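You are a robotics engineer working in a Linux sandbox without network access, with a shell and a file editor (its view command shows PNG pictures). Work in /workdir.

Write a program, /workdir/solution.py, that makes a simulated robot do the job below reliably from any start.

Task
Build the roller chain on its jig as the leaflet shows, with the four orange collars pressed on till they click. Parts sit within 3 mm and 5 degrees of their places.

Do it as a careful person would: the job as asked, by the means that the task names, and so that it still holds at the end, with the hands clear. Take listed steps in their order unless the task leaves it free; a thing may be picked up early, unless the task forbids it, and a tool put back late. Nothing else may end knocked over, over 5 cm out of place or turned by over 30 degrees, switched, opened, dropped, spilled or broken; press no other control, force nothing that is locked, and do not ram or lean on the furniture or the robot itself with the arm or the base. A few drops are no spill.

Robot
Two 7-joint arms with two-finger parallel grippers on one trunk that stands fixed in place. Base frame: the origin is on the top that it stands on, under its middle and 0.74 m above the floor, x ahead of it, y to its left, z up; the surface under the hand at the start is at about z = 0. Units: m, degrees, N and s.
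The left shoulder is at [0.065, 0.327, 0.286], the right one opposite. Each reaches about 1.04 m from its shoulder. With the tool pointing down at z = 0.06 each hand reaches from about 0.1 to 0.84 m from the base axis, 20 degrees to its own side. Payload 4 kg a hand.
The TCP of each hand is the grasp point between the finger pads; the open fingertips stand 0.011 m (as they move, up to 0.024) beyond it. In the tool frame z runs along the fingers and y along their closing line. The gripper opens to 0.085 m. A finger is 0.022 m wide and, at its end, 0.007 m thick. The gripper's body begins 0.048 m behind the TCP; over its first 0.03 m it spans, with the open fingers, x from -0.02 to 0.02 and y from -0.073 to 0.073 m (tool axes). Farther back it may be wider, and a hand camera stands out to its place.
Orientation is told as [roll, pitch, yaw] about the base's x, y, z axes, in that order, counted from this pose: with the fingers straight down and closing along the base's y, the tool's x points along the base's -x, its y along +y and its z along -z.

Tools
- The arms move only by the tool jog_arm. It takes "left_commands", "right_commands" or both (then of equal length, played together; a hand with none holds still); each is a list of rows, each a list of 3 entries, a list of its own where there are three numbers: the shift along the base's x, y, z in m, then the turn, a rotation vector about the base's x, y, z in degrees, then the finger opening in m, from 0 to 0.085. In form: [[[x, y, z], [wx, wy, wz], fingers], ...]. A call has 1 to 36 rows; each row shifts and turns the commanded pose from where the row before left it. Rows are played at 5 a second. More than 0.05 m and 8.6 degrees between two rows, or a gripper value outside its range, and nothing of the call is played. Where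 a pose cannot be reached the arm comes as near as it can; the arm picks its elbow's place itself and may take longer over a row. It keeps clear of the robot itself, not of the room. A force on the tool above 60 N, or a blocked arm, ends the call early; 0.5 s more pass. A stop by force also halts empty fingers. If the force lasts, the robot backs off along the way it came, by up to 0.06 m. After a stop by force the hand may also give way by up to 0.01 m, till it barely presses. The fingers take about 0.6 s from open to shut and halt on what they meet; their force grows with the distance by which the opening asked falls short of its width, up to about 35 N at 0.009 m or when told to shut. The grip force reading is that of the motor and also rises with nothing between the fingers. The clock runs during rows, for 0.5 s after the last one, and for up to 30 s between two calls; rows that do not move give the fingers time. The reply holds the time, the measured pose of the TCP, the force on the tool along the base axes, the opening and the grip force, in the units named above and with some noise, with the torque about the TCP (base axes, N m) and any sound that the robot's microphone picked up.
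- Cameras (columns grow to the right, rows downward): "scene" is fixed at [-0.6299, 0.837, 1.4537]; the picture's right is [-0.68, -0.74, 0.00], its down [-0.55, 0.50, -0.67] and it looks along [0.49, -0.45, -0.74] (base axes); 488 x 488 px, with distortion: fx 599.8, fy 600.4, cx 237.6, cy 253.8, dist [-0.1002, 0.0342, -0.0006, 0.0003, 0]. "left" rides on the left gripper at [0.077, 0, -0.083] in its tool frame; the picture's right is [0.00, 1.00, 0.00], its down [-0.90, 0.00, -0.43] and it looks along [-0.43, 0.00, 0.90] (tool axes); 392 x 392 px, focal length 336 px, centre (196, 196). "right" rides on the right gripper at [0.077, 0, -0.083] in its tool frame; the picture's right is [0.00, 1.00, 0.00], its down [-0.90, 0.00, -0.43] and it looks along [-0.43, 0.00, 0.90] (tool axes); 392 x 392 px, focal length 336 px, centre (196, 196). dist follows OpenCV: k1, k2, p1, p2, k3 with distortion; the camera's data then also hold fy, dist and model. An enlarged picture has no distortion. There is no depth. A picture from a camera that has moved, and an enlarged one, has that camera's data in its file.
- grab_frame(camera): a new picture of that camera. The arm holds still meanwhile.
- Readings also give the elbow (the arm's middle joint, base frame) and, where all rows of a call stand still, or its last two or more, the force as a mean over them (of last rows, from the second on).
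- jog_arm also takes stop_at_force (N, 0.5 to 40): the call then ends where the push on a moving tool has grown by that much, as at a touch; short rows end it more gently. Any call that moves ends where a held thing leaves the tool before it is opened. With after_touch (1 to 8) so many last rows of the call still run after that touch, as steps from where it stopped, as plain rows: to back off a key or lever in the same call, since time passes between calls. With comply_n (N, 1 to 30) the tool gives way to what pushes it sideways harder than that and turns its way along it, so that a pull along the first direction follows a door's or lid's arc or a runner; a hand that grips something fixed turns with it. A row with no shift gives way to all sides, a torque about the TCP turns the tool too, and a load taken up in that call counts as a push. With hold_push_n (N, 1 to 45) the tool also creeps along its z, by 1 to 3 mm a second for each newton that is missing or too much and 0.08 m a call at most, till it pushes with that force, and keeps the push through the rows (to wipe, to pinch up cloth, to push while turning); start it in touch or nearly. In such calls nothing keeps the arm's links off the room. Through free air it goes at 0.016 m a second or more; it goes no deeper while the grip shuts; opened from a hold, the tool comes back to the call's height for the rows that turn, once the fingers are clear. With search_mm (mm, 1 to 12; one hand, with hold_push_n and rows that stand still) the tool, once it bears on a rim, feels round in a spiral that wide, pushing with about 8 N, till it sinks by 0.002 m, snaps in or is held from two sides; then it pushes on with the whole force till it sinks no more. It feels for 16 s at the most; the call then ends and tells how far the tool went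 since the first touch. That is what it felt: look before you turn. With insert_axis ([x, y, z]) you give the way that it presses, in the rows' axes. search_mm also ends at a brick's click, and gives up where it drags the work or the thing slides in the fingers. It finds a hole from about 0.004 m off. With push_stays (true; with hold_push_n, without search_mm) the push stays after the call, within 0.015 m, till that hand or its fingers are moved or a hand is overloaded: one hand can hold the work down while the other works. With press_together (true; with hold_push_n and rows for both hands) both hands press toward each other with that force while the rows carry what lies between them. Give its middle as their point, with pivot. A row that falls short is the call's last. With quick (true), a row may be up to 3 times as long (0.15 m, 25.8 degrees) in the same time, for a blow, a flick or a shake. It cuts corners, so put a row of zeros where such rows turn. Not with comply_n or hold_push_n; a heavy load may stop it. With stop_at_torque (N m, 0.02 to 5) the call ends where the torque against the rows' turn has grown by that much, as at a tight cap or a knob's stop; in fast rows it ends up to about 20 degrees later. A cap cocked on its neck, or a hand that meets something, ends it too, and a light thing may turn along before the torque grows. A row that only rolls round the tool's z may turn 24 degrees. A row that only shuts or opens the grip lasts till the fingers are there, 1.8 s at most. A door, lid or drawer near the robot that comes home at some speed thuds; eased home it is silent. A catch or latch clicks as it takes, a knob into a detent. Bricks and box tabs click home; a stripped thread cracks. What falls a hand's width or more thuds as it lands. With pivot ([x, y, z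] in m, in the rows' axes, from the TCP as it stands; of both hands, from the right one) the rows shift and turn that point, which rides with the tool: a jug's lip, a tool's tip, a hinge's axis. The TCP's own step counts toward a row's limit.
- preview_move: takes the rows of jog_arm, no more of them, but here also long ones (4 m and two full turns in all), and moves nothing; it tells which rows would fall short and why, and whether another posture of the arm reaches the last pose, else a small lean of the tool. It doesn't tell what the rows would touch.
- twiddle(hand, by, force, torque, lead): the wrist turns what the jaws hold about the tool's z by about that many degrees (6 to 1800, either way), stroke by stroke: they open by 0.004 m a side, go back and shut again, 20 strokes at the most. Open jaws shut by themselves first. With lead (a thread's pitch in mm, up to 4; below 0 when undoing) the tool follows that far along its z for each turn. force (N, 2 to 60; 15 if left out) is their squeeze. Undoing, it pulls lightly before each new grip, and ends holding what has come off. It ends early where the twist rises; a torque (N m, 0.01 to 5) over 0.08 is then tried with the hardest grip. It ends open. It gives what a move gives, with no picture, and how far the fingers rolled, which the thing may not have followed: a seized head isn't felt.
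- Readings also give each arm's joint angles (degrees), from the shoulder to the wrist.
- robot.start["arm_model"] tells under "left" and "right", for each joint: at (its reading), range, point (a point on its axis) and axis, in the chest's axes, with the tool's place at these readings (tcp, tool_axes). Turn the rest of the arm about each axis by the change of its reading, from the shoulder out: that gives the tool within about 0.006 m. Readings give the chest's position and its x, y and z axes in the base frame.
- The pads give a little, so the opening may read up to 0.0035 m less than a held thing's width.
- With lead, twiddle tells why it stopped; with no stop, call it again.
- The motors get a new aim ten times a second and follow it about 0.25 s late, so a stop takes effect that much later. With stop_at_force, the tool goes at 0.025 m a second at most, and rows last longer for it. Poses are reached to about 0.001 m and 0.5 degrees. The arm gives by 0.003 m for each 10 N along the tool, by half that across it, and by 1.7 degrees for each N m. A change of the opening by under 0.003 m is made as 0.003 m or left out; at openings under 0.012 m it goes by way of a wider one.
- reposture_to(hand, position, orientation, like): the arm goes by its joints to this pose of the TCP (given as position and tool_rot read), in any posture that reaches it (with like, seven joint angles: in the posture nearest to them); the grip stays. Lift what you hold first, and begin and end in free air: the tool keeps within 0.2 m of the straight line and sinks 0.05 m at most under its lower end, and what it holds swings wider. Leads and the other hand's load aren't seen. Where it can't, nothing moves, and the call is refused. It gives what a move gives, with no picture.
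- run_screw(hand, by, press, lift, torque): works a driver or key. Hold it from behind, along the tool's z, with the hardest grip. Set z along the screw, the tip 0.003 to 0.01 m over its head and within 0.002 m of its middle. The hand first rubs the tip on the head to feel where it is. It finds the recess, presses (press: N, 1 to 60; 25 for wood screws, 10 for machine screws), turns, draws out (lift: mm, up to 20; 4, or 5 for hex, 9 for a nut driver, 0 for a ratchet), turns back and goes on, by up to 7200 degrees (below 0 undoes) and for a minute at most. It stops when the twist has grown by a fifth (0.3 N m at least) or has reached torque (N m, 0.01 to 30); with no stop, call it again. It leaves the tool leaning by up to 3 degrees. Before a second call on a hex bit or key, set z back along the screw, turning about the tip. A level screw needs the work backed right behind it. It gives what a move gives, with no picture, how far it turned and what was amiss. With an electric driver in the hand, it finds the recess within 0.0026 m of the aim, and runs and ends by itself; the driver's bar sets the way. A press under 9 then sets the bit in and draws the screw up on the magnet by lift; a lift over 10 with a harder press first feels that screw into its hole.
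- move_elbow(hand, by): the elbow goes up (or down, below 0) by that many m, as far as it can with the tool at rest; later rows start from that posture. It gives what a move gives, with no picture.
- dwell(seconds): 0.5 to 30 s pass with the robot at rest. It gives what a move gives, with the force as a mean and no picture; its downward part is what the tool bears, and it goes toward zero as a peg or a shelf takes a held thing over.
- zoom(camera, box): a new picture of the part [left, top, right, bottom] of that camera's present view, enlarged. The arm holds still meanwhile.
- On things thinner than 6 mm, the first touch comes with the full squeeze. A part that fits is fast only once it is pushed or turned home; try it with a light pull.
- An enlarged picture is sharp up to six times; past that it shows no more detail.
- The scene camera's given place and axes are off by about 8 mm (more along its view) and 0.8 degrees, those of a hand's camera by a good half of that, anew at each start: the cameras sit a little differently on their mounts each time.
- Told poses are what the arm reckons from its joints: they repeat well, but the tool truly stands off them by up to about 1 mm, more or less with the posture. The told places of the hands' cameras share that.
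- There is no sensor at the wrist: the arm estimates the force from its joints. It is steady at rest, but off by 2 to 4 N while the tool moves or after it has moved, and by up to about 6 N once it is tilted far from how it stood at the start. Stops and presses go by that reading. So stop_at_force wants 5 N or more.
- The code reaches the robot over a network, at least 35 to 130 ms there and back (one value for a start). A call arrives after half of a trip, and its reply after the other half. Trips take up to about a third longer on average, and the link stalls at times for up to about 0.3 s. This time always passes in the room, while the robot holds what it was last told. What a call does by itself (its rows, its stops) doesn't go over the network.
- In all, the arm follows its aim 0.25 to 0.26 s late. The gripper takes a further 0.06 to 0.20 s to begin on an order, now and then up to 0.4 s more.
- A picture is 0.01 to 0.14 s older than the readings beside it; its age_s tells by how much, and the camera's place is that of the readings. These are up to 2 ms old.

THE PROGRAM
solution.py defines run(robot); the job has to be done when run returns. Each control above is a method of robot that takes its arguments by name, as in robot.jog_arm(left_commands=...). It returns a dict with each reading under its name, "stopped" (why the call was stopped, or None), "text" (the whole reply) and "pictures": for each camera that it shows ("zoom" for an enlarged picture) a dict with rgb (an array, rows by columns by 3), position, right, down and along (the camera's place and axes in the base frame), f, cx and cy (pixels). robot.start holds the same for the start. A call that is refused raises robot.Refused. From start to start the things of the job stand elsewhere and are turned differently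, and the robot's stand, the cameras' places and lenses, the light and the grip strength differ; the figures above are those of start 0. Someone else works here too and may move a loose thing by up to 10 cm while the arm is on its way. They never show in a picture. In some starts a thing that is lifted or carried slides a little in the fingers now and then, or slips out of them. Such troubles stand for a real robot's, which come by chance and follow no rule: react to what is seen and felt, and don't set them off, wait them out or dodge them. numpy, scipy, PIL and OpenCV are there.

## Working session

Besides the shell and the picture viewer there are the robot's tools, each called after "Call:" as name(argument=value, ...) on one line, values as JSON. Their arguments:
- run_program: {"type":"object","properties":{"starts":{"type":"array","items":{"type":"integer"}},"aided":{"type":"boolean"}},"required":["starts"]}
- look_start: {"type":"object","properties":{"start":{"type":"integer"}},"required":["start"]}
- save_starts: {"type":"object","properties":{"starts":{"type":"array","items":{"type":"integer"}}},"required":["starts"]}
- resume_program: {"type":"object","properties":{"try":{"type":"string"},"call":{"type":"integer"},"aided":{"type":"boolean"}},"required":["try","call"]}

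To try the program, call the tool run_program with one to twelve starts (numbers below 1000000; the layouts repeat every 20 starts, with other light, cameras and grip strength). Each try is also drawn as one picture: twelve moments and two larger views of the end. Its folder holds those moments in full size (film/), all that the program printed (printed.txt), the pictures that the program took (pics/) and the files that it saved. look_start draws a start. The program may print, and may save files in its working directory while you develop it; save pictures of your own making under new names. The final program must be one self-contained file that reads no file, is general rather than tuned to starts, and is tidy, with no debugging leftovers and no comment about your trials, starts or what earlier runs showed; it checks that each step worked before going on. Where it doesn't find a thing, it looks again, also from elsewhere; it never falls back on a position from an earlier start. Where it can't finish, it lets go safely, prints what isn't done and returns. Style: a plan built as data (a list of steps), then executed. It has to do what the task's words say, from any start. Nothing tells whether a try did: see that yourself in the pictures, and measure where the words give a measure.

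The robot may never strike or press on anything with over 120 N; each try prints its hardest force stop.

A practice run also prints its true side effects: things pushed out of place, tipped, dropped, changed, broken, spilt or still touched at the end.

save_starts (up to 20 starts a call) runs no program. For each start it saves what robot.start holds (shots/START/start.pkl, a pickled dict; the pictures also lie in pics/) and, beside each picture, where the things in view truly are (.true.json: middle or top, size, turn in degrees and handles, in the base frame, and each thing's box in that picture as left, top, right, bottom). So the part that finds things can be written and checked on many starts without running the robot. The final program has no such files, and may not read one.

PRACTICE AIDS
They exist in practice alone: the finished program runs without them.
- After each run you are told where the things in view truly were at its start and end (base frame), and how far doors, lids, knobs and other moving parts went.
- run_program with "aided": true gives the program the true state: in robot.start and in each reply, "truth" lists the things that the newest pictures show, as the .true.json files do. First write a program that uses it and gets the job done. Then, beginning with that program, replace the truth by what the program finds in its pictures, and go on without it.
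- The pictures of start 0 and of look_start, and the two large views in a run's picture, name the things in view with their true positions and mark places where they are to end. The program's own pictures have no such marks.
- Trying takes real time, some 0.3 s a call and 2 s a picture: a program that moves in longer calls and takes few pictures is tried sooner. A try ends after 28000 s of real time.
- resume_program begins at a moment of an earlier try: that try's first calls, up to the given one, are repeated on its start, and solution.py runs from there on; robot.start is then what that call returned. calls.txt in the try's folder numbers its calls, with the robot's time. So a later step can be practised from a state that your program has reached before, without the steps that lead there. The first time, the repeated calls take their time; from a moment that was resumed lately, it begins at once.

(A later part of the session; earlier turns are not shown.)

Call:
run_program(starts=[90,91,92,93], aided=false)

```text
start 90: the program ran to its end; ended at 1018 s after 418 calls; force stops 0; side effects: none; picture: runs/035_start90/film.png
truly, at the start (base frame, m): chain jig middle [0.27, 0.12, 0.019], turned -90.0 degrees; chain pin middle [0.235, 0.507, 0.034], turned -53.0 degrees; chain pin middle [0.267, 0.465, 0.034], turned 17.0 degrees; chain pin middle [0.298, 0.424, 0.034], turned 87.0 degrees; chain pin middle [0.33, 0.383, 0.034], turned 157.0 degrees; carrier peg middle [0.309, 0.509, 0.04], turned 127.0 degrees; carrier peg middle [0.352, 0.453, 0.04], turned 127.0 degrees; outer plate middle [0.112, -0.048, 0.022], turned -81.0 degrees; outer plate middle [0.128, -0.159, 0.022], turned -81.0 degrees; outer plate middle [0.171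, -0.039, 0.022], turned -81.0 degrees; outer plate middle [0.188, -0.15, 0.022], turned -81.0 degrees; inner link middle [0.414, -0.083, 0.015], turned -91.0 degrees; inner link middle [0.32, -0.209, 0.015], turned -87.0 degrees; inner link middle [0.391, -0.199, 0.015], turned -80.0 degrees; snap collar middle [0.192, 0.474, 0.015], turned 127.0 degrees; snap collar middle [0.223, 0.432, 0.015], turned 127.0 degrees
truly, at the end (base frame, m): chain jig middle [0.27, 0.12, 0.019], turned -90.0 degrees; carrier peg middle [0.27, 0.045, 0.075], turned 128.0 degrees; carrier peg middle [0.27, 0.196, 0.075], turned 127.0 degrees; outer plate middle [0.27, 0.07, 0.059], turned -90.0 degrees; outer plate middle [0.27, 0.07, 0.025], turned -90.0 degrees; inner link middle [0.27, 0.22, 0.042], turned 90.0 degrees; inner link middle [0.27, 0.02, 0.042], turned -90.0 degrees; inner link middle [0.27, 0.12, 0.042], turned -90.0 degrees; snap collar middle [0.27, 0.045, 0.067], turned 125.0 degrees; snap collar middle [0.27, 0.095, 0.067], turned 128.0 degrees; setting ring middle [0.39, -0.59, 0.009], turned -90.0 degrees; setting ring middle [0.27, -0.52, 0.009], turned -65.0 degrees; setting ring middle [0.37, -0.505, 0.009], turned -115.0 degrees; pin board middle [0.283, 0.445, 0.018], turned -53.0 degrees; setting ring middle [0.26, -0.43, 0.009], turned -140.0 degrees; setting ring middle [0.35, -0.41, 0.009], turned -40.0 degrees
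inner link 2-3: the fingers do not hold the inner link
the chain is built

start 91: the program ran to its end; ended at 870 s after 381 calls; force stops 0; side effects: none; picture: runs/035_start91/film.png
truly, at the start (base frame, m): chain jig middle [0.27, 0.02, 0.019], turned -90.0 degrees; chain pin middle [0.362, 0.415, 0.034], turned -88.0 degrees; chain pin middle [0.363, 0.363, 0.034], turned -18.0 degrees; chain pin middle [0.364, 0.311, 0.034], turned 52.0 degrees; chain pin middle [0.366, 0.259, 0.034], turned 122.0 degrees; carrier peg middle [0.423, 0.373, 0.04], turned 92.0 degrees; carrier peg middle [0.425, 0.304, 0.04], turned 92.0 degrees; outer plate middle [0.231, -0.234, 0.022], turned -107.0 degrees; outer plate middle [0.197, -0.341, 0.022], turned -107.0 degrees; outer plate middle [0.288, -0.251, 0.022], turned -107.0 degrees; outer plate middle [0.255, -0.358, 0.022], turned -107.0 degrees; inner link middle [0.412, -0.158, 0.015], turned -69.0 degrees; inner link middle [0.379, -0.383, 0.015], turned -107.0 degrees; inner link middle [0.501, -0.248, 0.015], turned -116.0 degrees; snap collar middle [0.307, 0.413, 0.015], turned 92.0 degrees; snap collar middle [0.308, 0.361, 0.015], turned 92.0 degrees
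truly, at the end (base frame, m): chain jig middle [0.27, 0.02, 0.019], turned -90.0 degrees; chain pin middle [0.27, 0.045, 0.042], turned -17.0 degrees; chain pin middle [0.27, 0.095, 0.042], turned 54.0 degrees; chain pin middle [0.27, -0.005, 0.042], turned 123.0 degrees; carrier peg middle [0.27, -0.055, 0.075], turned 92.0 degrees; carrier peg middle [0.27, 0.095, 0.075], turned 93.0 degrees; outer plate middle [0.27, 0.07, 0.059], turned -90.0 degrees; outer plate middle [0.27, -0.03, 0.025], turned -90.0 degrees; outer plate middle [0.27, -0.03, 0.059], turned -90.0 degrees; inner link middle [0.27, -0.08, 0.042], turned -90.0 degrees; inner link middle [0.27, 0.12, 0.042], turned -90.0 degrees; inner link middle [0.27, 0.02, 0.042], turned 90.0 degrees; snap collar middle [0.27, 0.045, 0.067], turned 106.0 degrees; snap collar middle [0.27, 0.095, 0.067], turned 75.0 degrees; snap collar middle [0.27, -0.005, 0.067], turned 84.0 degrees; snap collar middle [0.27, -0.055, 0.067], turned 92.0 degrees
the chain is built

start 92: the program ran to its end; ended at 1494 s after 526 calls; force stops 0; side effects: none; picture: runs/035_start92/film.png
truly, at the start (base frame, m): chain jig middle [0.27, 0.02, 0.019], turned -90.0 degrees; chain pin middle [0.348, 0.449, 0.034], turned -104.0 degrees; chain pin middle [0.336, 0.399, 0.034], turned -34.0 degrees; chain pin middle [0.323, 0.348, 0.034], turned 36.0 degrees; chain pin middle [0.311, 0.298, 0.034], turned 106.0 degrees; carrier peg middle [0.396, 0.393, 0.04], turned 76.0 degrees; carrier peg middle [0.379, 0.325, 0.04], turned 76.0 degrees; outer plate middle [0.193, -0.229, 0.022], turned -84.0 degrees; outer plate middle [0.204, -0.34, 0.022], turned -84.0 degrees; outer plate middle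 [0.253, -0.223, 0.022], turned -84.0 degrees; outer plate middle [0.264, -0.334, 0.022], turned -84.0 degrees; inner link middle [0.333, -0.266, 0.015], turned -105.0 degrees; inner link middle [0.386, -0.368, 0.015], turned -71.0 degrees; inner link middle [0.389, -0.233, 0.015], turned -87.0 degrees; snap collar middle [0.295, 0.462, 0.015], turned 76.0 degrees; snap collar middle [0.282, 0.412, 0.015], turned 76.0 degrees
truly, at the end (base frame, m): chain jig middle [0.27, 0.02, 0.019], turned -90.0 degrees; chain pin middle [0.27, 0.045, 0.042], turned 35.0 degrees; chain pin middle [0.27, 0.095, 0.042], turned 107.0 degrees; carrier peg middle [0.27, -0.055, 0.075], turned 76.0 degrees; carrier peg middle [0.27, 0.095, 0.075], turned 76.0 degrees; outer plate middle [0.27, 0.07, 0.025], turned -90.0 degrees; outer plate middle [0.27, -0.03, 0.059], turned 90.0 degrees; outer plate middle [0.27, 0.07, 0.059], turned -90.0 degrees; inner link middle [0.27, 0.12, 0.042], turned 91.0 degrees; inner link middle [0.27, -0.08, 0.042], turned -90.0 degrees; snap collar middle [0.27, 0.095, 0.067], turned 80.0 degrees; setting ring middle [0.37, -0.605, 0.009], turned -115.0 degrees; setting ring middle [0.27, -0.62, 0.009], turned -65.0 degrees; setting ring middle [0.35, -0.51, 0.009], turned -40.0 degrees; setting ring middle [0.26, -0.53, 0.009], turned -140.0 degrees; setting ring middle [0.39, -0.69, 0.009], turned -90.0 degrees
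inner link A-1: the right arm was stopped: stopped in row 4 (right hand): the held thing left the tool; the commanded pose is now the measured one
inner link A-1: the inner link is not where it was
inner link A-1: the left arm was stopped: stopped in row 8 (left hand): the held thing left the tool; the commanded pose is now the measured one
inner link 4-B: the inner link did not go home
inner link 4-B: the inner link did not go home
upper plate 1-2: the right arm was stopped: stopped in row 4 (right hand): the held thing left the tool; the commanded pose is now the measured one
the chain is built

start 93: the program ran to its end; ended at 1178 s after 437 calls; force stops 0; side effects: none; picture: runs/035_start93/film.png
truly, at the start (base frame, m): chain jig middle [0.27, 0.02, 0.019], turned -90.0 degrees; chain pin middle [0.325, 0.456, 0.034], turned -119.0 degrees; chain pin middle [0.299, 0.41, 0.034], turned -49.0 degrees; chain pin middle [0.274, 0.365, 0.034], turned 21.0 degrees; chain pin middle [0.248, 0.32, 0.034], turned 91.0 degrees; carrier peg middle [0.356, 0.389, 0.04], turned 61.0 degrees; carrier peg middle [0.322, 0.328, 0.04], turned 61.0 degrees; outer plate middle [0.209, -0.245, 0.022], turned -100.0 degrees; outer plate middle [0.189, -0.355, 0.022], turned -100.0 degrees; outer plate middle [0.268, -0.255, 0.022], turned -100.0 degrees; outer plate middle [0.249, -0.366, 0.022], turned -100.0 degrees; inner link middle [0.358, -0.215, 0.015], turned -113.0 degrees; inner link middle [0.368, -0.368, 0.015], turned -73.0 degrees; inner link middle [0.495, -0.253, 0.015], turned -108.0 degrees; snap collar middle [0.277, 0.483, 0.015], turned 61.0 degrees; snap collar middle [0.251, 0.437, 0.015], turned 61.0 degrees
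truly, at the end (base frame, m): chain jig middle [0.27, 0.02, 0.019], turned -90.0 degrees; carrier peg middle [0.27, 0.095, 0.075], turned 60.0 degrees; carrier peg middle [0.27, -0.055, 0.075], turned 60.0 degrees; outer plate middle [0.27, -0.03, 0.059], turned -90.0 degrees; outer plate middle [0.27, 0.07, 0.059], turned -90.0 degrees; inner link middle [0.27, 0.02, 0.042], turned -90.0 degrees; inner link middle [0.27, -0.08, 0.042], turned -90.0 degrees; inner link middle [0.27, 0.12, 0.042], turned -90.0 degrees; snap collar middle [0.27, 0.045, 0.067], turned 138.0 degrees; snap collar middle [0.27, 0.095, 0.067], turned 58.0 degrees; snap collar middle [0.27, -0.005, 0.067], turned 60.0 degrees; snap collar middle [0.27, -0.055, 0.067], turned 60.0 degrees; setting ring middle [0.37, -0.605, 0.009], turned -115.0 degrees; setting ring middle [0.27, -0.62, 0.009], turned -65.0 degrees; setting ring middle [0.35, -0.51, 0.009], turned -40.0 degrees; setting ring middle [0.26, -0.53, 0.009], turned -140.0 degrees
upper plate 3-4: the outer plate did not go home
collar 1: the collar is not where it was
the chain is built
```

```bash
cd /workdir && cp solution.py solution_clean_035.py && cat t38.py
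```

```text
import sys, glob, cv2, numpy as np
from PIL import Image
ims = []
for r in sorted(glob.glob(f'runs/{sys.argv[1]}_start*')):
    im = np.array(Image.open(sorted(glob.glob(r + '/film/*.png'))[-1]).convert('RGB'))
    R, G, B = im.astype(float).transpose(2, 0, 1)
    v, u = np.nonzero((B > 1.6 * G) & (B > 2.2 * R) & (B > 70))
    cu, cv_ = int(np.median(u)), int(np.median(v)) + 12
    h = 52
    crop = cv2.resize(im[max(0, cv_ - h):cv_ + h, max(0, cu - h):cu + h], (312, 312), interpolation=cv2.INTER_CUBIC)
    cv2.putText(crop, r.split('start')[1], (4, 22), 0, 0.8, (255, 0, 0), 2)
    ims.append(crop)
while len(ims) % 4: ims.append(np.zeros_like(ims[0]))
Image.fromarray(np.vstack([np.hstack(ims[i:i + 4]) for i in range(0, len(ims), 4)])).save('tmp/a.png')
print(im.shape)
```

Call:
run_program(starts=[94,95,96,97,98,99], aided=false)

```text
start 94: the program ran to its end; ended at 1233 s after 473 calls; force stops 0; side effects: none; picture: runs/036_start94/film.png
truly, at the start (base frame, m): chain jig middle [0.27, 0.02, 0.019], turned -90.0 degrees; chain pin middle [0.353, 0.414, 0.034], turned -121.0 degrees; chain pin middle [0.327, 0.369, 0.034], turned -51.0 degrees; chain pin middle [0.301, 0.324, 0.034], turned 19.0 degrees; chain pin middle [0.274, 0.279, 0.034], turned 89.0 degrees; carrier peg middle [0.383, 0.346, 0.04], turned 59.0 degrees; carrier peg middle [0.348, 0.286, 0.04], turned 59.0 degrees; outer plate middle [0.154, -0.266, 0.022], turned -83.0 degrees; outer plate middle [0.169, -0.377, 0.022], turned -83.0 degrees; outer plate middle [0.213, -0.258, 0.022], turned -83.0 degrees; outer plate middle [0.228, -0.369, 0.022], turned -83.0 degrees; inner link middle [0.441, -0.193, 0.015], turned -102.0 degrees; inner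 link middle [0.363, -0.384, 0.015], turned -122.0 degrees; inner link middle [0.54, -0.291, 0.015], turned -127.0 degrees; snap collar middle [0.306, 0.442, 0.015], turned 59.0 degrees; snap collar middle [0.28, 0.397, 0.015], turned 59.0 degrees
truly, at the end (base frame, m): chain jig middle [0.27, 0.02, 0.019], turned -90.0 degrees; carrier peg middle [0.27, 0.095, 0.075], turned 59.0 degrees; carrier peg middle [0.27, -0.055, 0.075], turned 60.0 degrees; outer plate middle [0.27, 0.07, 0.059], turned -90.0 degrees; outer plate middle [0.27, -0.03, 0.059], turned 90.0 degrees; outer plate middle [0.27, -0.03, 0.025], turned -90.0 degrees; outer plate middle [0.27, 0.07, 0.025], turned 90.0 degrees; inner link middle [0.27, 0.12, 0.042], turned -90.0 degrees; inner link middle [0.27, -0.08, 0.042], turned -90.0 degrees; inner link middle [0.27, 0.02, 0.042], turned -90.0 degrees; snap collar middle [0.27, 0.045, 0.067], turned 75.0 degrees; snap collar middle [0.27, -0.055, 0.067], turned 60.0 degrees; snap collar middle [0.27, -0.005, 0.067], turned 60.0 degrees; setting ring middle [0.37, -0.605, 0.009], turned -115.0 degrees; setting ring middle [0.27, -0.62, 0.009], turned -65.0 degrees; setting ring middle [0.35, -0.51, 0.009], turned -40.0 degrees
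pin 1: the pin is not where it was
inner link A-1: the right arm was stopped: stopped in row 8 (right hand): the held thing left the tool; the commanded pose is now the measured one
inner link 4-B: the right arm was stopped: stopped in row 5 (right hand): the held thing left the tool; the commanded pose is now the measured one
inner link 4-B: the left arm does not reach its place
upper plate 1-2: the right arm was stopped: stopped in row 4 (right hand): the held thing left the tool; the commanded pose is now the measured one
the chain is built

start 95: the program ran to its end; ended at 942 s after 387 calls; force stops 0; side effects: none; picture: runs/036_start95/film.png
truly, at the start (base frame, m): chain jig middle [0.22, 0.07, 0.019], turned -90.0 degrees; chain pin middle [0.286, 0.465, 0.034], turned -83.0 degrees; chain pin middle [0.292, 0.414, 0.034], turned -13.0 degrees; chain pin middle [0.298, 0.362, 0.034], turned 57.0 degrees; chain pin middle [0.304, 0.31, 0.034], turned 127.0 degrees; carrier peg middle [0.351, 0.429, 0.04], turned 97.0 degrees; carrier peg middle [0.359, 0.36, 0.04], turned 97.0 degrees; outer plate middle [0.167, -0.233, 0.022], turned -71.0 degrees; outer plate middle [0.204, -0.339, 0.022], turned -71.0 degrees; outer plate middle [0.224, -0.213, 0.022], turned -71.0 degrees; outer plate middle [0.26, -0.319, 0.022], turned -71.0 degrees; inner link middle [0.348, -0.107, 0.015], turned -93.0 degrees; inner link middle [0.334, -0.34, 0.015], turned -94.0 degrees; inner link middle [0.423, -0.26, 0.015], turned -89.0 degrees; snap collar middle [0.231, 0.459, 0.015], turned 97.0 degrees; snap collar middle [0.237, 0.407, 0.015], turned 97.0 degrees
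truly, at the end (base frame, m): chain jig middle [0.22, 0.07, 0.019], turned -90.0 degrees; chain pin middle [0.22, 0.145, 0.042], turned 26.0 degrees; chain pin middle [0.22, 0.095, 0.042], turned 95.0 degrees; carrier peg middle [0.22, -0.005, 0.075], turned 97.0 degrees; carrier peg middle [0.22, 0.145, 0.075], turned 97.0 degrees; outer plate middle [0.22, 0.02, 0.059], turned -90.0 degrees; outer plate middle [0.22, 0.12, 0.059], turned 90.0 degrees; outer plate middle [0.22, 0.12, 0.025], turned -90.0 degrees; outer plate middle [0.22, 0.02, 0.025], turned 90.0 degrees; inner link middle [0.22, 0.07, 0.042], turned -90.0 degrees; inner link middle [0.22, 0.17, 0.042], turned 90.0 degrees; inner link middle [0.22, -0.03, 0.042], turned -90.0 degrees; snap collar middle [0.22, 0.045, 0.067], turned 99.0 degrees; snap collar middle [0.22, 0.095, 0.067], turned 96.0 degrees; snap collar middle [0.22, 0.145, 0.067], turned 92.0 degrees; setting ring middle [0.32, -0.555, 0.009], turned -115.0 degrees
the chain is built

start 96: the program ran to its end; ended at 901 s after 427 calls; force stops 0; side effects: none; picture: runs/036_start96/film.png
truly, at the start (base frame, m): chain jig middle [0.27, 0.32, 0.019], turned -90.0 degrees; chain pin middle [0.307, 0.725, 0.034], turned -62.0 degrees; chain pin middle [0.331, 0.68, 0.034], turned 8.0 degrees; chain pin middle [0.356, 0.634, 0.034], turned 78.0 degrees; chain pin middle [0.38, 0.588, 0.034], turned 148.0 degrees; carrier peg middle [0.38, 0.716, 0.04], turned 118.0 degrees; carrier peg middle [0.413, 0.654, 0.04], turned 118.0 degrees; outer plate middle [0.186, 0.073, 0.022], turned -124.0 degrees; outer plate middle [0.124, -0.02, 0.022], turned -124.0 degrees; outer plate middle [0.236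, 0.04, 0.022], turned -124.0 degrees; outer plate middle [0.174, -0.053, 0.022], turned -124.0 degrees; inner link middle [0.466, 0.119, 0.015], turned -105.0 degrees; inner link middle [0.388, -0.041, 0.015], turned -126.0 degrees; inner link middle [0.403, 0.071, 0.015], turned -82.0 degrees; snap collar middle [0.258, 0.7, 0.015], turned 118.0 degrees; snap collar middle [0.283, 0.654, 0.015], turned 118.0 degrees
truly, at the end (base frame, m): chain jig middle [0.27, 0.32, 0.019], turned -90.0 degrees; chain pin middle [0.27, 0.245, 0.042], turned -166.0 degrees; chain pin middle [0.27, 0.295, 0.042], turned 3.0 degrees; chain pin middle [0.27, 0.395, 0.042], turned 93.0 degrees; chain pin middle [0.27, 0.345, 0.042], turned 161.0 degrees; carrier peg middle [0.27, 0.395, 0.075], turned 118.0 degrees; carrier peg middle [0.27, 0.245, 0.075], turned 117.0 degrees; outer plate middle [0.27, 0.27, 0.059], turned -90.0 degrees; outer plate middle [0.27, 0.37, 0.059], turned -90.0 degrees; outer plate middle [0.27, 0.27, 0.025], turned -90.0 degrees; outer plate middle [0.27, 0.37, 0.025], turned -90.0 degrees; inner link middle [0.27, 0.42, 0.042], turned -90.0 degrees; inner link middle [0.27, 0.22, 0.042], turned -90.0 degrees; inner link middle [0.27, 0.32, 0.042], turned -90.0 degrees; snap collar middle [0.27, 0.395, 0.067], turned 129.0 degrees; snap collar middle [0.27, 0.345, 0.067], turned 115.0 degrees
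inner link 2-3: the inner link is not where it was
inner link 4-B: the left arm was stopped: stopped in row 10 (left hand): the held thing left the tool; the commanded pose is now the measured one
the chain is built

start 97: the program ran to its end; ended at 1239 s after 458 calls; force stops 0; side effects: none; picture: runs/036_start97/film.png
truly, at the start (base frame, m): chain jig middle [0.27, 0.02, 0.019], turned -90.0 degrees; chain pin middle [0.294, 0.452, 0.034], turned -67.0 degrees; chain pin middle [0.315, 0.404, 0.034], turned 3.0 degrees; chain pin middle [0.335, 0.356, 0.034], turned 73.0 degrees; chain pin middle [0.356, 0.309, 0.034], turned 143.0 degrees; carrier peg middle [0.366, 0.436, 0.04], turned 113.0 degrees; carrier peg middle [0.394, 0.372, 0.04], turned 113.0 degrees; outer plate middle [0.25, -0.226, 0.022], turned -99.0 degrees; outer plate middle [0.309, -0.235, 0.022], turned -99.0 degrees; outer plate middle [0.292, -0.346, 0.022], turned -99.0 degrees; inner link middle [0.38, -0.231, 0.015], turned -86.0 degrees; inner link middle [0.402, -0.345, 0.015], turned -89.0 degrees; inner link middle [0.465, -0.307, 0.015], turned -97.0 degrees; snap collar middle [0.244, 0.43, 0.015], turned 113.0 degrees; snap collar middle [0.264, 0.382, 0.015], turned 113.0 degrees; snap collar middle [0.285, 0.335, 0.015], turned 113.0 degrees
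truly, at the end (base frame, m): chain jig middle [0.27, 0.02, 0.019], turned -90.0 degrees; chain pin middle [0.27, -0.005, 0.042], turned 73.0 degrees; chain pin middle [0.27, -0.055, 0.042], turned 112.0 degrees; carrier peg middle [0.27, 0.096, 0.075], turned 51.0 degrees; carrier peg middle [0.27, -0.055, 0.075], turned 113.0 degrees; outer plate middle [0.27, 0.07, 0.025], turned -90.0 degrees; outer plate middle [0.27, 0.07, 0.059], turned -90.0 degrees; outer plate middle [0.27, -0.03, 0.025], turned -90.0 degrees; outer plate middle [0.27, -0.03, 0.059], turned -90.0 degrees; inner link middle [0.27, -0.08, 0.042], turned -90.0 degrees; inner link middle [0.27, 0.12, 0.042], turned -89.0 degrees; inner link middle [0.27, 0.02, 0.042], turned 90.0 degrees; snap collar middle [0.27, 0.095, 0.067], turned 115.0 degrees; snap collar middle [0.27, 0.045, 0.067], turned 116.0 degrees; snap collar middle [0.27, -0.005, 0.067], turned 113.0 degrees; snap collar middle [0.27, -0.055, 0.067], turned 111.0 degrees
peg 4: the left arm was stopped: stopped in row 10 (left hand): the held thing left the tool; the commanded pose is now the measured one
peg 4: the fingers met something beside the peg
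peg 4: the fingers met something beside the peg
the chain is built

start 98: the program ran to its end; ended at 938 s after 395 calls; force stops 0; side effects: none; picture: runs/036_start98/film.png
truly, at the start (base frame, m): chain jig middle [0.27, 0.32, 0.019], turned -90.0 degrees; chain pin middle [0.292, 0.701, 0.034], turned -80.0 degrees; chain pin middle [0.301, 0.65, 0.034], turned -10.0 degrees; chain pin middle [0.31, 0.599, 0.034], turned 60.0 degrees; chain pin middle [0.319, 0.548, 0.034], turned 130.0 degrees; carrier peg middle [0.359, 0.669, 0.04], turned 100.0 degrees; carrier peg middle [0.371, 0.6, 0.04], turned 100.0 degrees; outer plate middle [0.137, 0.038, 0.022], turned -70.0 degrees; outer plate middle [0.175, -0.067, 0.022], turned -70.0 degrees; outer plate middle [0.194, 0.058, 0.022], turned -70.0 degrees; outer plate middle [0.231, -0.047, 0.022], turned -70.0 degrees; inner link middle [0.374, 0.197, 0.015], turned -108.0 degrees; inner link middle [0.371, 0.078, 0.015], turned -95.0 degrees; inner link middle [0.379, -0.024, 0.015], turned -70.0 degrees; snap collar middle [0.238, 0.692, 0.015], turned 100.0 degrees; snap collar middle [0.247, 0.641, 0.015], turned 100.0 degrees
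truly, at the end (base frame, m): chain jig middle [0.27, 0.32, 0.019], turned -90.0 degrees; chain pin middle [0.27, 0.395, 0.042], turned -68.0 degrees; chain pin middle [0.27, 0.345, 0.042], turned 4.0 degrees; chain pin middle [0.27, 0.245, 0.042], turned -80.0 degrees; carrier peg middle [0.27, 0.395, 0.075], turned 99.0 degrees; carrier peg middle [0.27, 0.245, 0.075], turned 100.0 degrees; outer plate middle [0.27, 0.37, 0.059], turned 90.0 degrees; outer plate middle [0.27, 0.27, 0.059], turned -90.0 degrees; outer plate middle [0.27, 0.27, 0.025], turned -90.0 degrees; outer plate middle [0.27, 0.37, 0.025], turned 90.0 degrees; inner link middle [0.27, 0.42, 0.042], turned -90.0 degrees; inner link middle [0.27, 0.32, 0.042], turned -90.0 degrees; inner link middle [0.27, 0.22, 0.042], turned 90.0 degrees; snap collar middle [0.27, 0.295, 0.067], turned 114.0 degrees; snap collar middle [0.27, 0.245, 0.067], turned -6.0 degrees; snap collar middle [0.27, 0.345, 0.067], turned 83.0 degrees
the chain is built

start 99: the program ran to its end; ended at 788 s after 378 calls; force stops 0; side effects: none; picture: runs/036_start99/film.png
truly, at the start (base frame, m): chain jig middle [0.27, 0.32, 0.019], turned -90.0 degrees; chain pin middle [0.208, 0.718, 0.034], turned -75.0 degrees; chain pin middle [0.222, 0.668, 0.034], turned -5.0 degrees; chain pin middle [0.236, 0.618, 0.034], turned 65.0 degrees; chain pin middle [0.25, 0.568, 0.034], turned 135.0 degrees; carrier peg middle [0.278, 0.693, 0.04], turned 105.0 degrees; carrier peg middle [0.296, 0.625, 0.04], turned 105.0 degrees; outer plate middle [0.198, 0.041, 0.022], turned -112.0 degrees; outer plate middle [0.157, -0.063, 0.022], turned -112.0 degrees; outer plate middle [0.254,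 0.019, 0.022], turned -112.0 degrees; outer plate middle [0.213, -0.085, 0.022], turned -112.0 degrees; inner link middle [0.437, 0.154, 0.015], turned -98.0 degrees; inner link middle [0.365, -0.105, 0.015], turned -121.0 degrees; inner link middle [0.36, 0.045, 0.015], turned -119.0 degrees; snap collar middle [0.155, 0.704, 0.015], turned 105.0 degrees; snap collar middle [0.169, 0.654, 0.015], turned 105.0 degrees
truly, at the end (base frame, m): chain jig middle [0.27, 0.32, 0.019], turned -90.0 degrees; chain pin middle [0.27, 0.295, 0.042], turned -90.0 degrees; chain pin middle [0.27, 0.245, 0.042], turned -17.0 degrees; chain pin middle [0.27, 0.345, 0.042], turned 64.0 degrees; chain pin middle [0.27, 0.395, 0.042], turned 61.0 degrees; carrier peg middle [0.27, 0.395, 0.075], turned 106.0 degrees; carrier peg middle [0.27, 0.245, 0.075], turned 105.0 degrees; outer plate middle [0.27, 0.27, 0.025], turned -90.0 degrees; outer plate middle [0.27, 0.27, 0.059], turned 90.0 degrees; outer plate middle [0.27, 0.37, 0.025], turned 90.0 degrees; outer plate middle [0.27, 0.37, 0.059], turned -90.0 degrees; inner link middle [0.27, 0.22, 0.042], turned -90.0 degrees; inner link middle [0.27, 0.32, 0.042], turned -90.0 degrees; inner link middle [0.27, 0.42, 0.042], turned -90.0 degrees; snap collar middle [0.27, 0.395, 0.067], turned 46.0 degrees; snap collar middle [0.27, 0.345, 0.067], turned 73.0 degrees
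the chain is built
```

```bash
cd /workdir && python3 t38.py 035 && cp tmp/a.png tmp/end35.png && python3 t38.py 036 && cp tmp/a.png tmp/end36.png && python3 - <<'E'
from PIL import Image
a,b=Image.open('tmp/end35.png'),Image.open('tmp/end36.png')
m=Image.new('RGB',(a.width,a.height+b.height)); m.paste(a,(0,0)); m.paste(b,(0,a.height)); m.save('tmp/end_all.png')
E
for d in runs/035_* runs/036_*; do echo $d $(ls $d/pics/*.png | wc -l) $(ls $d); done; sed -n 1,5p runs/035_start92/calls.txt; cmp solution.py solution_clean_035.py && echo same
```

```text
(400, 640, 3)
(400, 640, 3)
runs/035_start90 149 calls.txt film film.png pics printed.txt solution.py
runs/035_start91 139 calls.txt film film.png pics printed.txt solution.py
runs/035_start92 193 calls.txt film film.png pics printed.txt solution.py
runs/035_start93 155 calls.txt film film.png pics printed.txt solution.py
runs/036_start94 165 calls.txt film film.png pics printed.txt solution.py
runs/036_start95 139 calls.txt film film.png pics printed.txt solution.py
runs/036_start96 153 calls.txt film film.png pics printed.txt solution.py
runs/036_start97 161 calls.txt film film.png pics printed.txt solution.py
runs/036_start98 146 calls.txt film film.png pics printed.txt solution.py
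runs/036_start99 138 calls.txt film film.png pics printed.txt solution.py
1 1.6 s jog_arm
2 3.0 s jog_arm
3 12.3 s reposture_to
4 19.6 s reposture_to
5 24.3 s jog_arm
same
```

View /workdir/tmp/end_all.png

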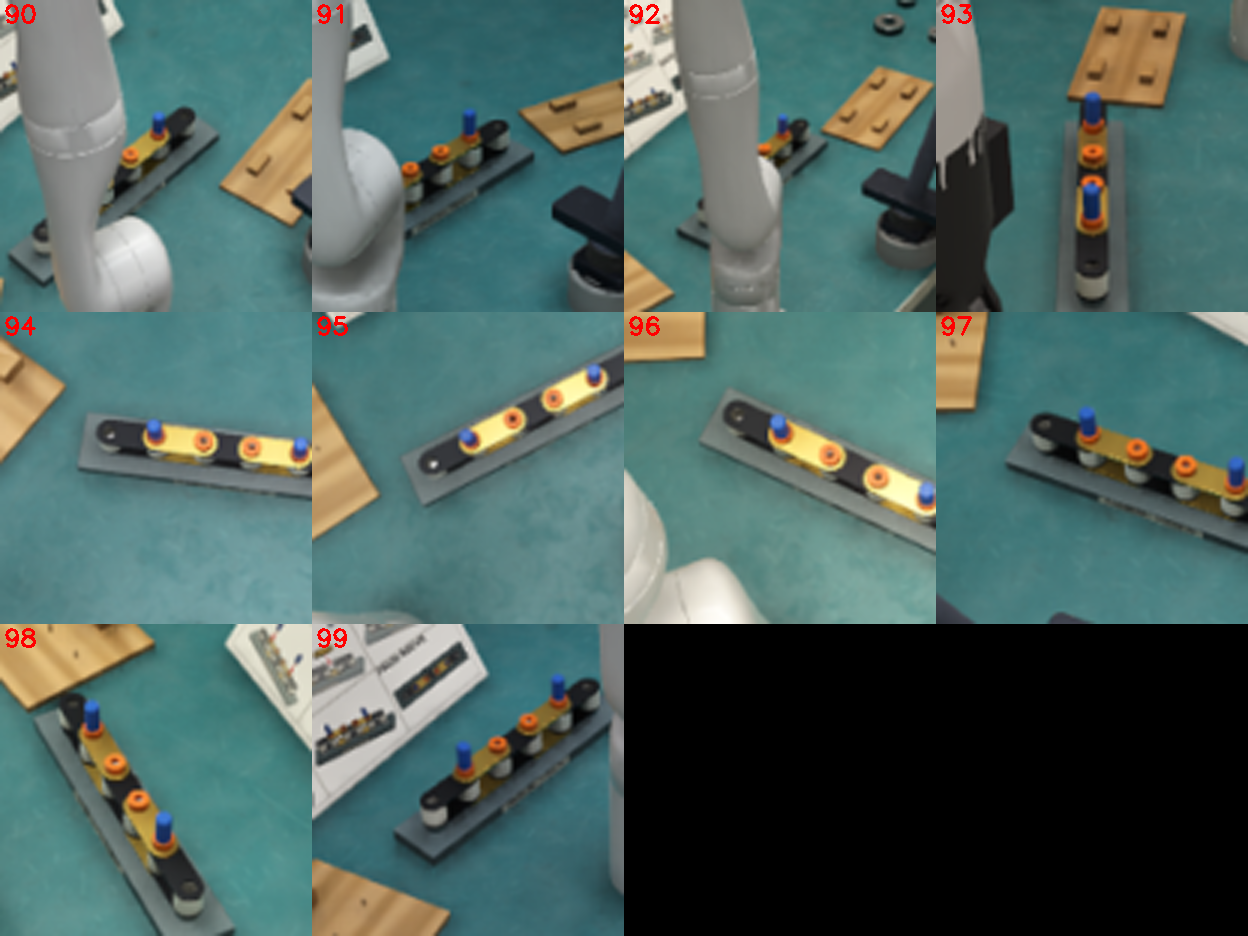

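```bash
cd /workdir && python3 - <<'E'
import glob, cv2, numpy as np
from PIL import Image
for r in ('035_start90','035_start92'):
    fs=sorted(glob.glob(f'runs/{r}/pics/*.png'))[-42:]
    ims=[]
    for f in fs:
        im=cv2.resize(np.array(Image.open(f).convert('RGB')),(190,190),interpolation=cv2.INTER_AREA)
        cv2.putText(im,f.split('/')[-1][:4],(3,16),0,0.55,(255,0,0),2); ims.append(im)
    Image.fromarray(np.vstack([np.hstack(ims[i:i+7]) for i in range(0,42,7)])).save(f'tmp/{r}.png')
E
grep -n "clicked" solution.py; grep -n -i "start\b\|trial\|debug\|open(" solution.py | head -20
```

```text
1042:        self.clicked = self.fell_short = False
1108:        self.clicked |= 'snap' in reply['text']
1866:        self.offered, arm.clicked = True, False
1872:        if not arm.clicked and left > min(6 * MM, max(entry / 2, entry - 3 * MM)):
1917:        """Makes sure that the step's part is home: it has clicked if it should, and it shows in its seat."""
1919:        if step.push and not self.arm.clicked:
93:def difference(start, goal):
95:    return goal.t - start.t, Rotation.from_matrix(goal.R @ start.R.T).as_rotvec(degrees=True)
1079:            start, goal = aims[-1], self.unwound(goal)
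1080:            distance = np.linalg.norm(goal.position - start.position)
1081:            count = math.ceil(max(distance / step, math.dist(start[1:], goal[1:]) / swing) - 1e-6)
1083:                aim = Aim(*(a + share * (b - a) for a, b in zip(start, goal)))
1084:                if apart(start.position, goal.position) > 0.02 or abs(goal.yaw - start.yaw) > 20:
1206:        readings = dict(robot.start)
1255:            for start, end in (ends, [self.above(aim._replace(lean=0, roll=0), z) for aim in ends]):
1256:                yield [ends[0], start, end, ends[1]]
1258:                    ways = [aim.shifted((min(0, lane - aim.position[0]), 0, 0)) for aim in (start, end)]
1260:                        yield [ends[0], start, *way, end, ends[1]]
```

View /workdir/tmp/035_start90.png

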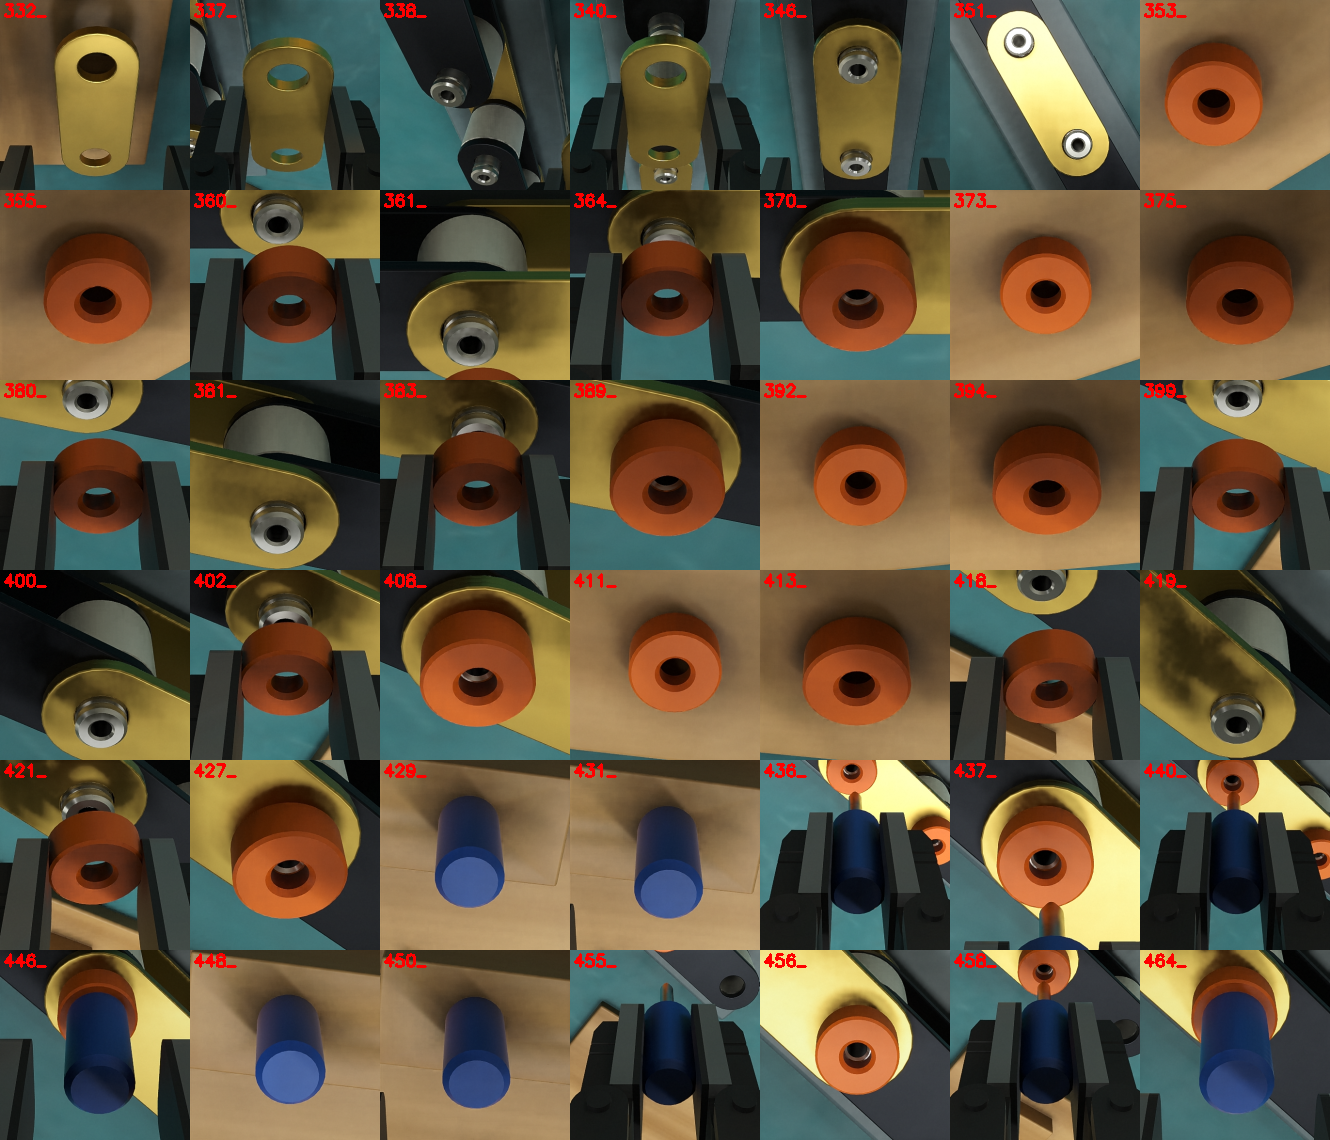

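View /workdir/tmp/035_start92.png

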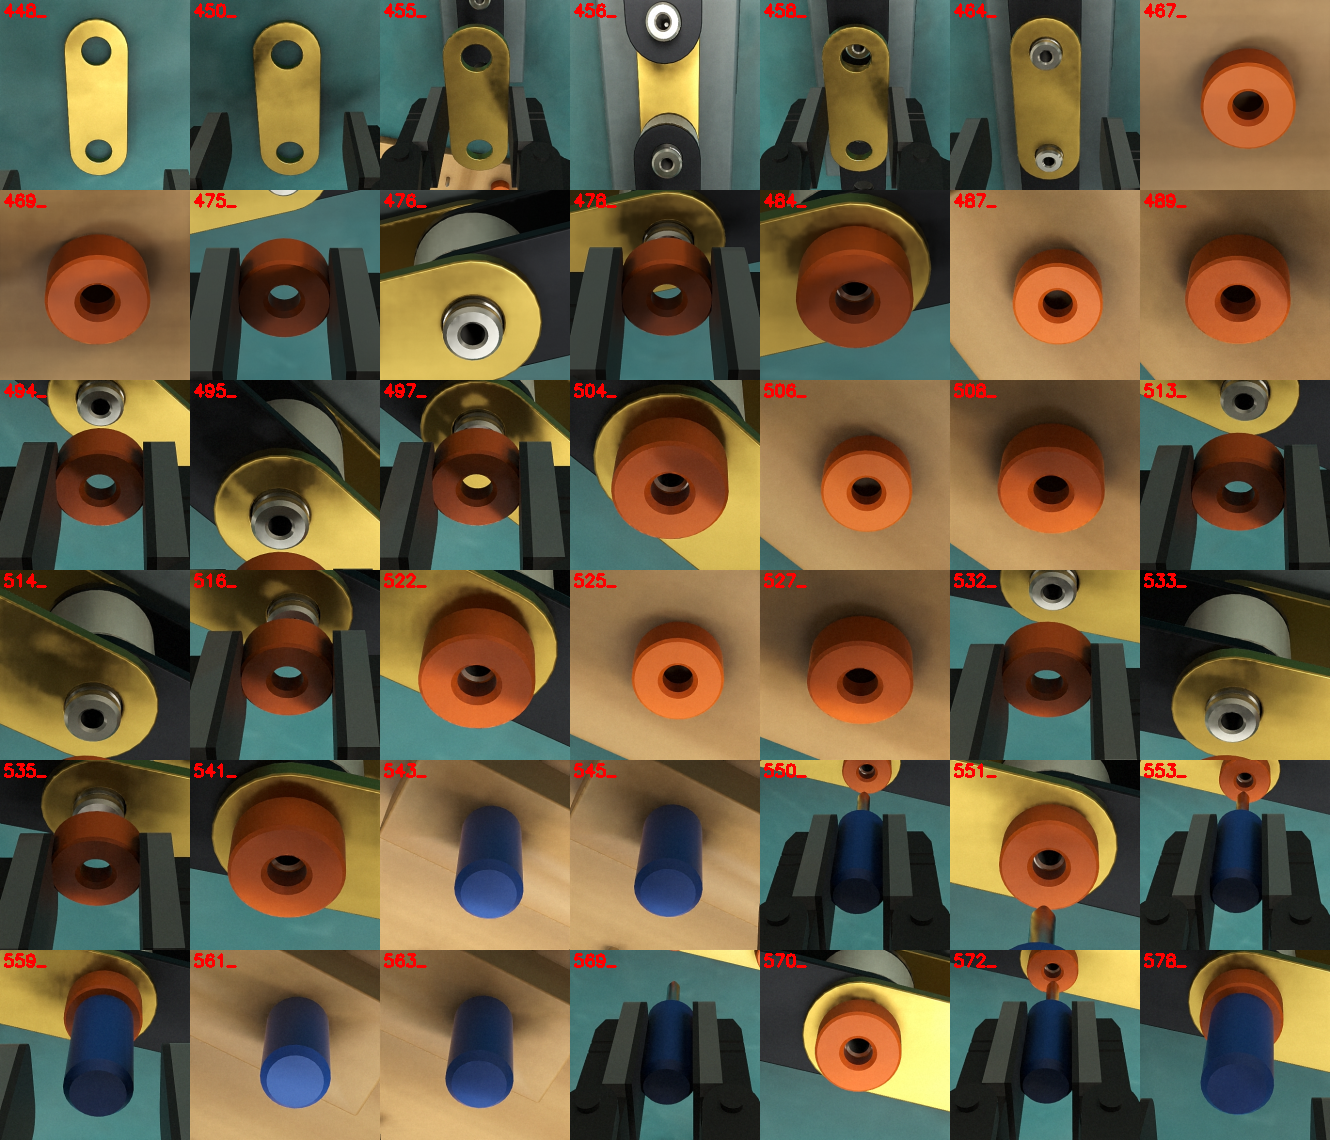

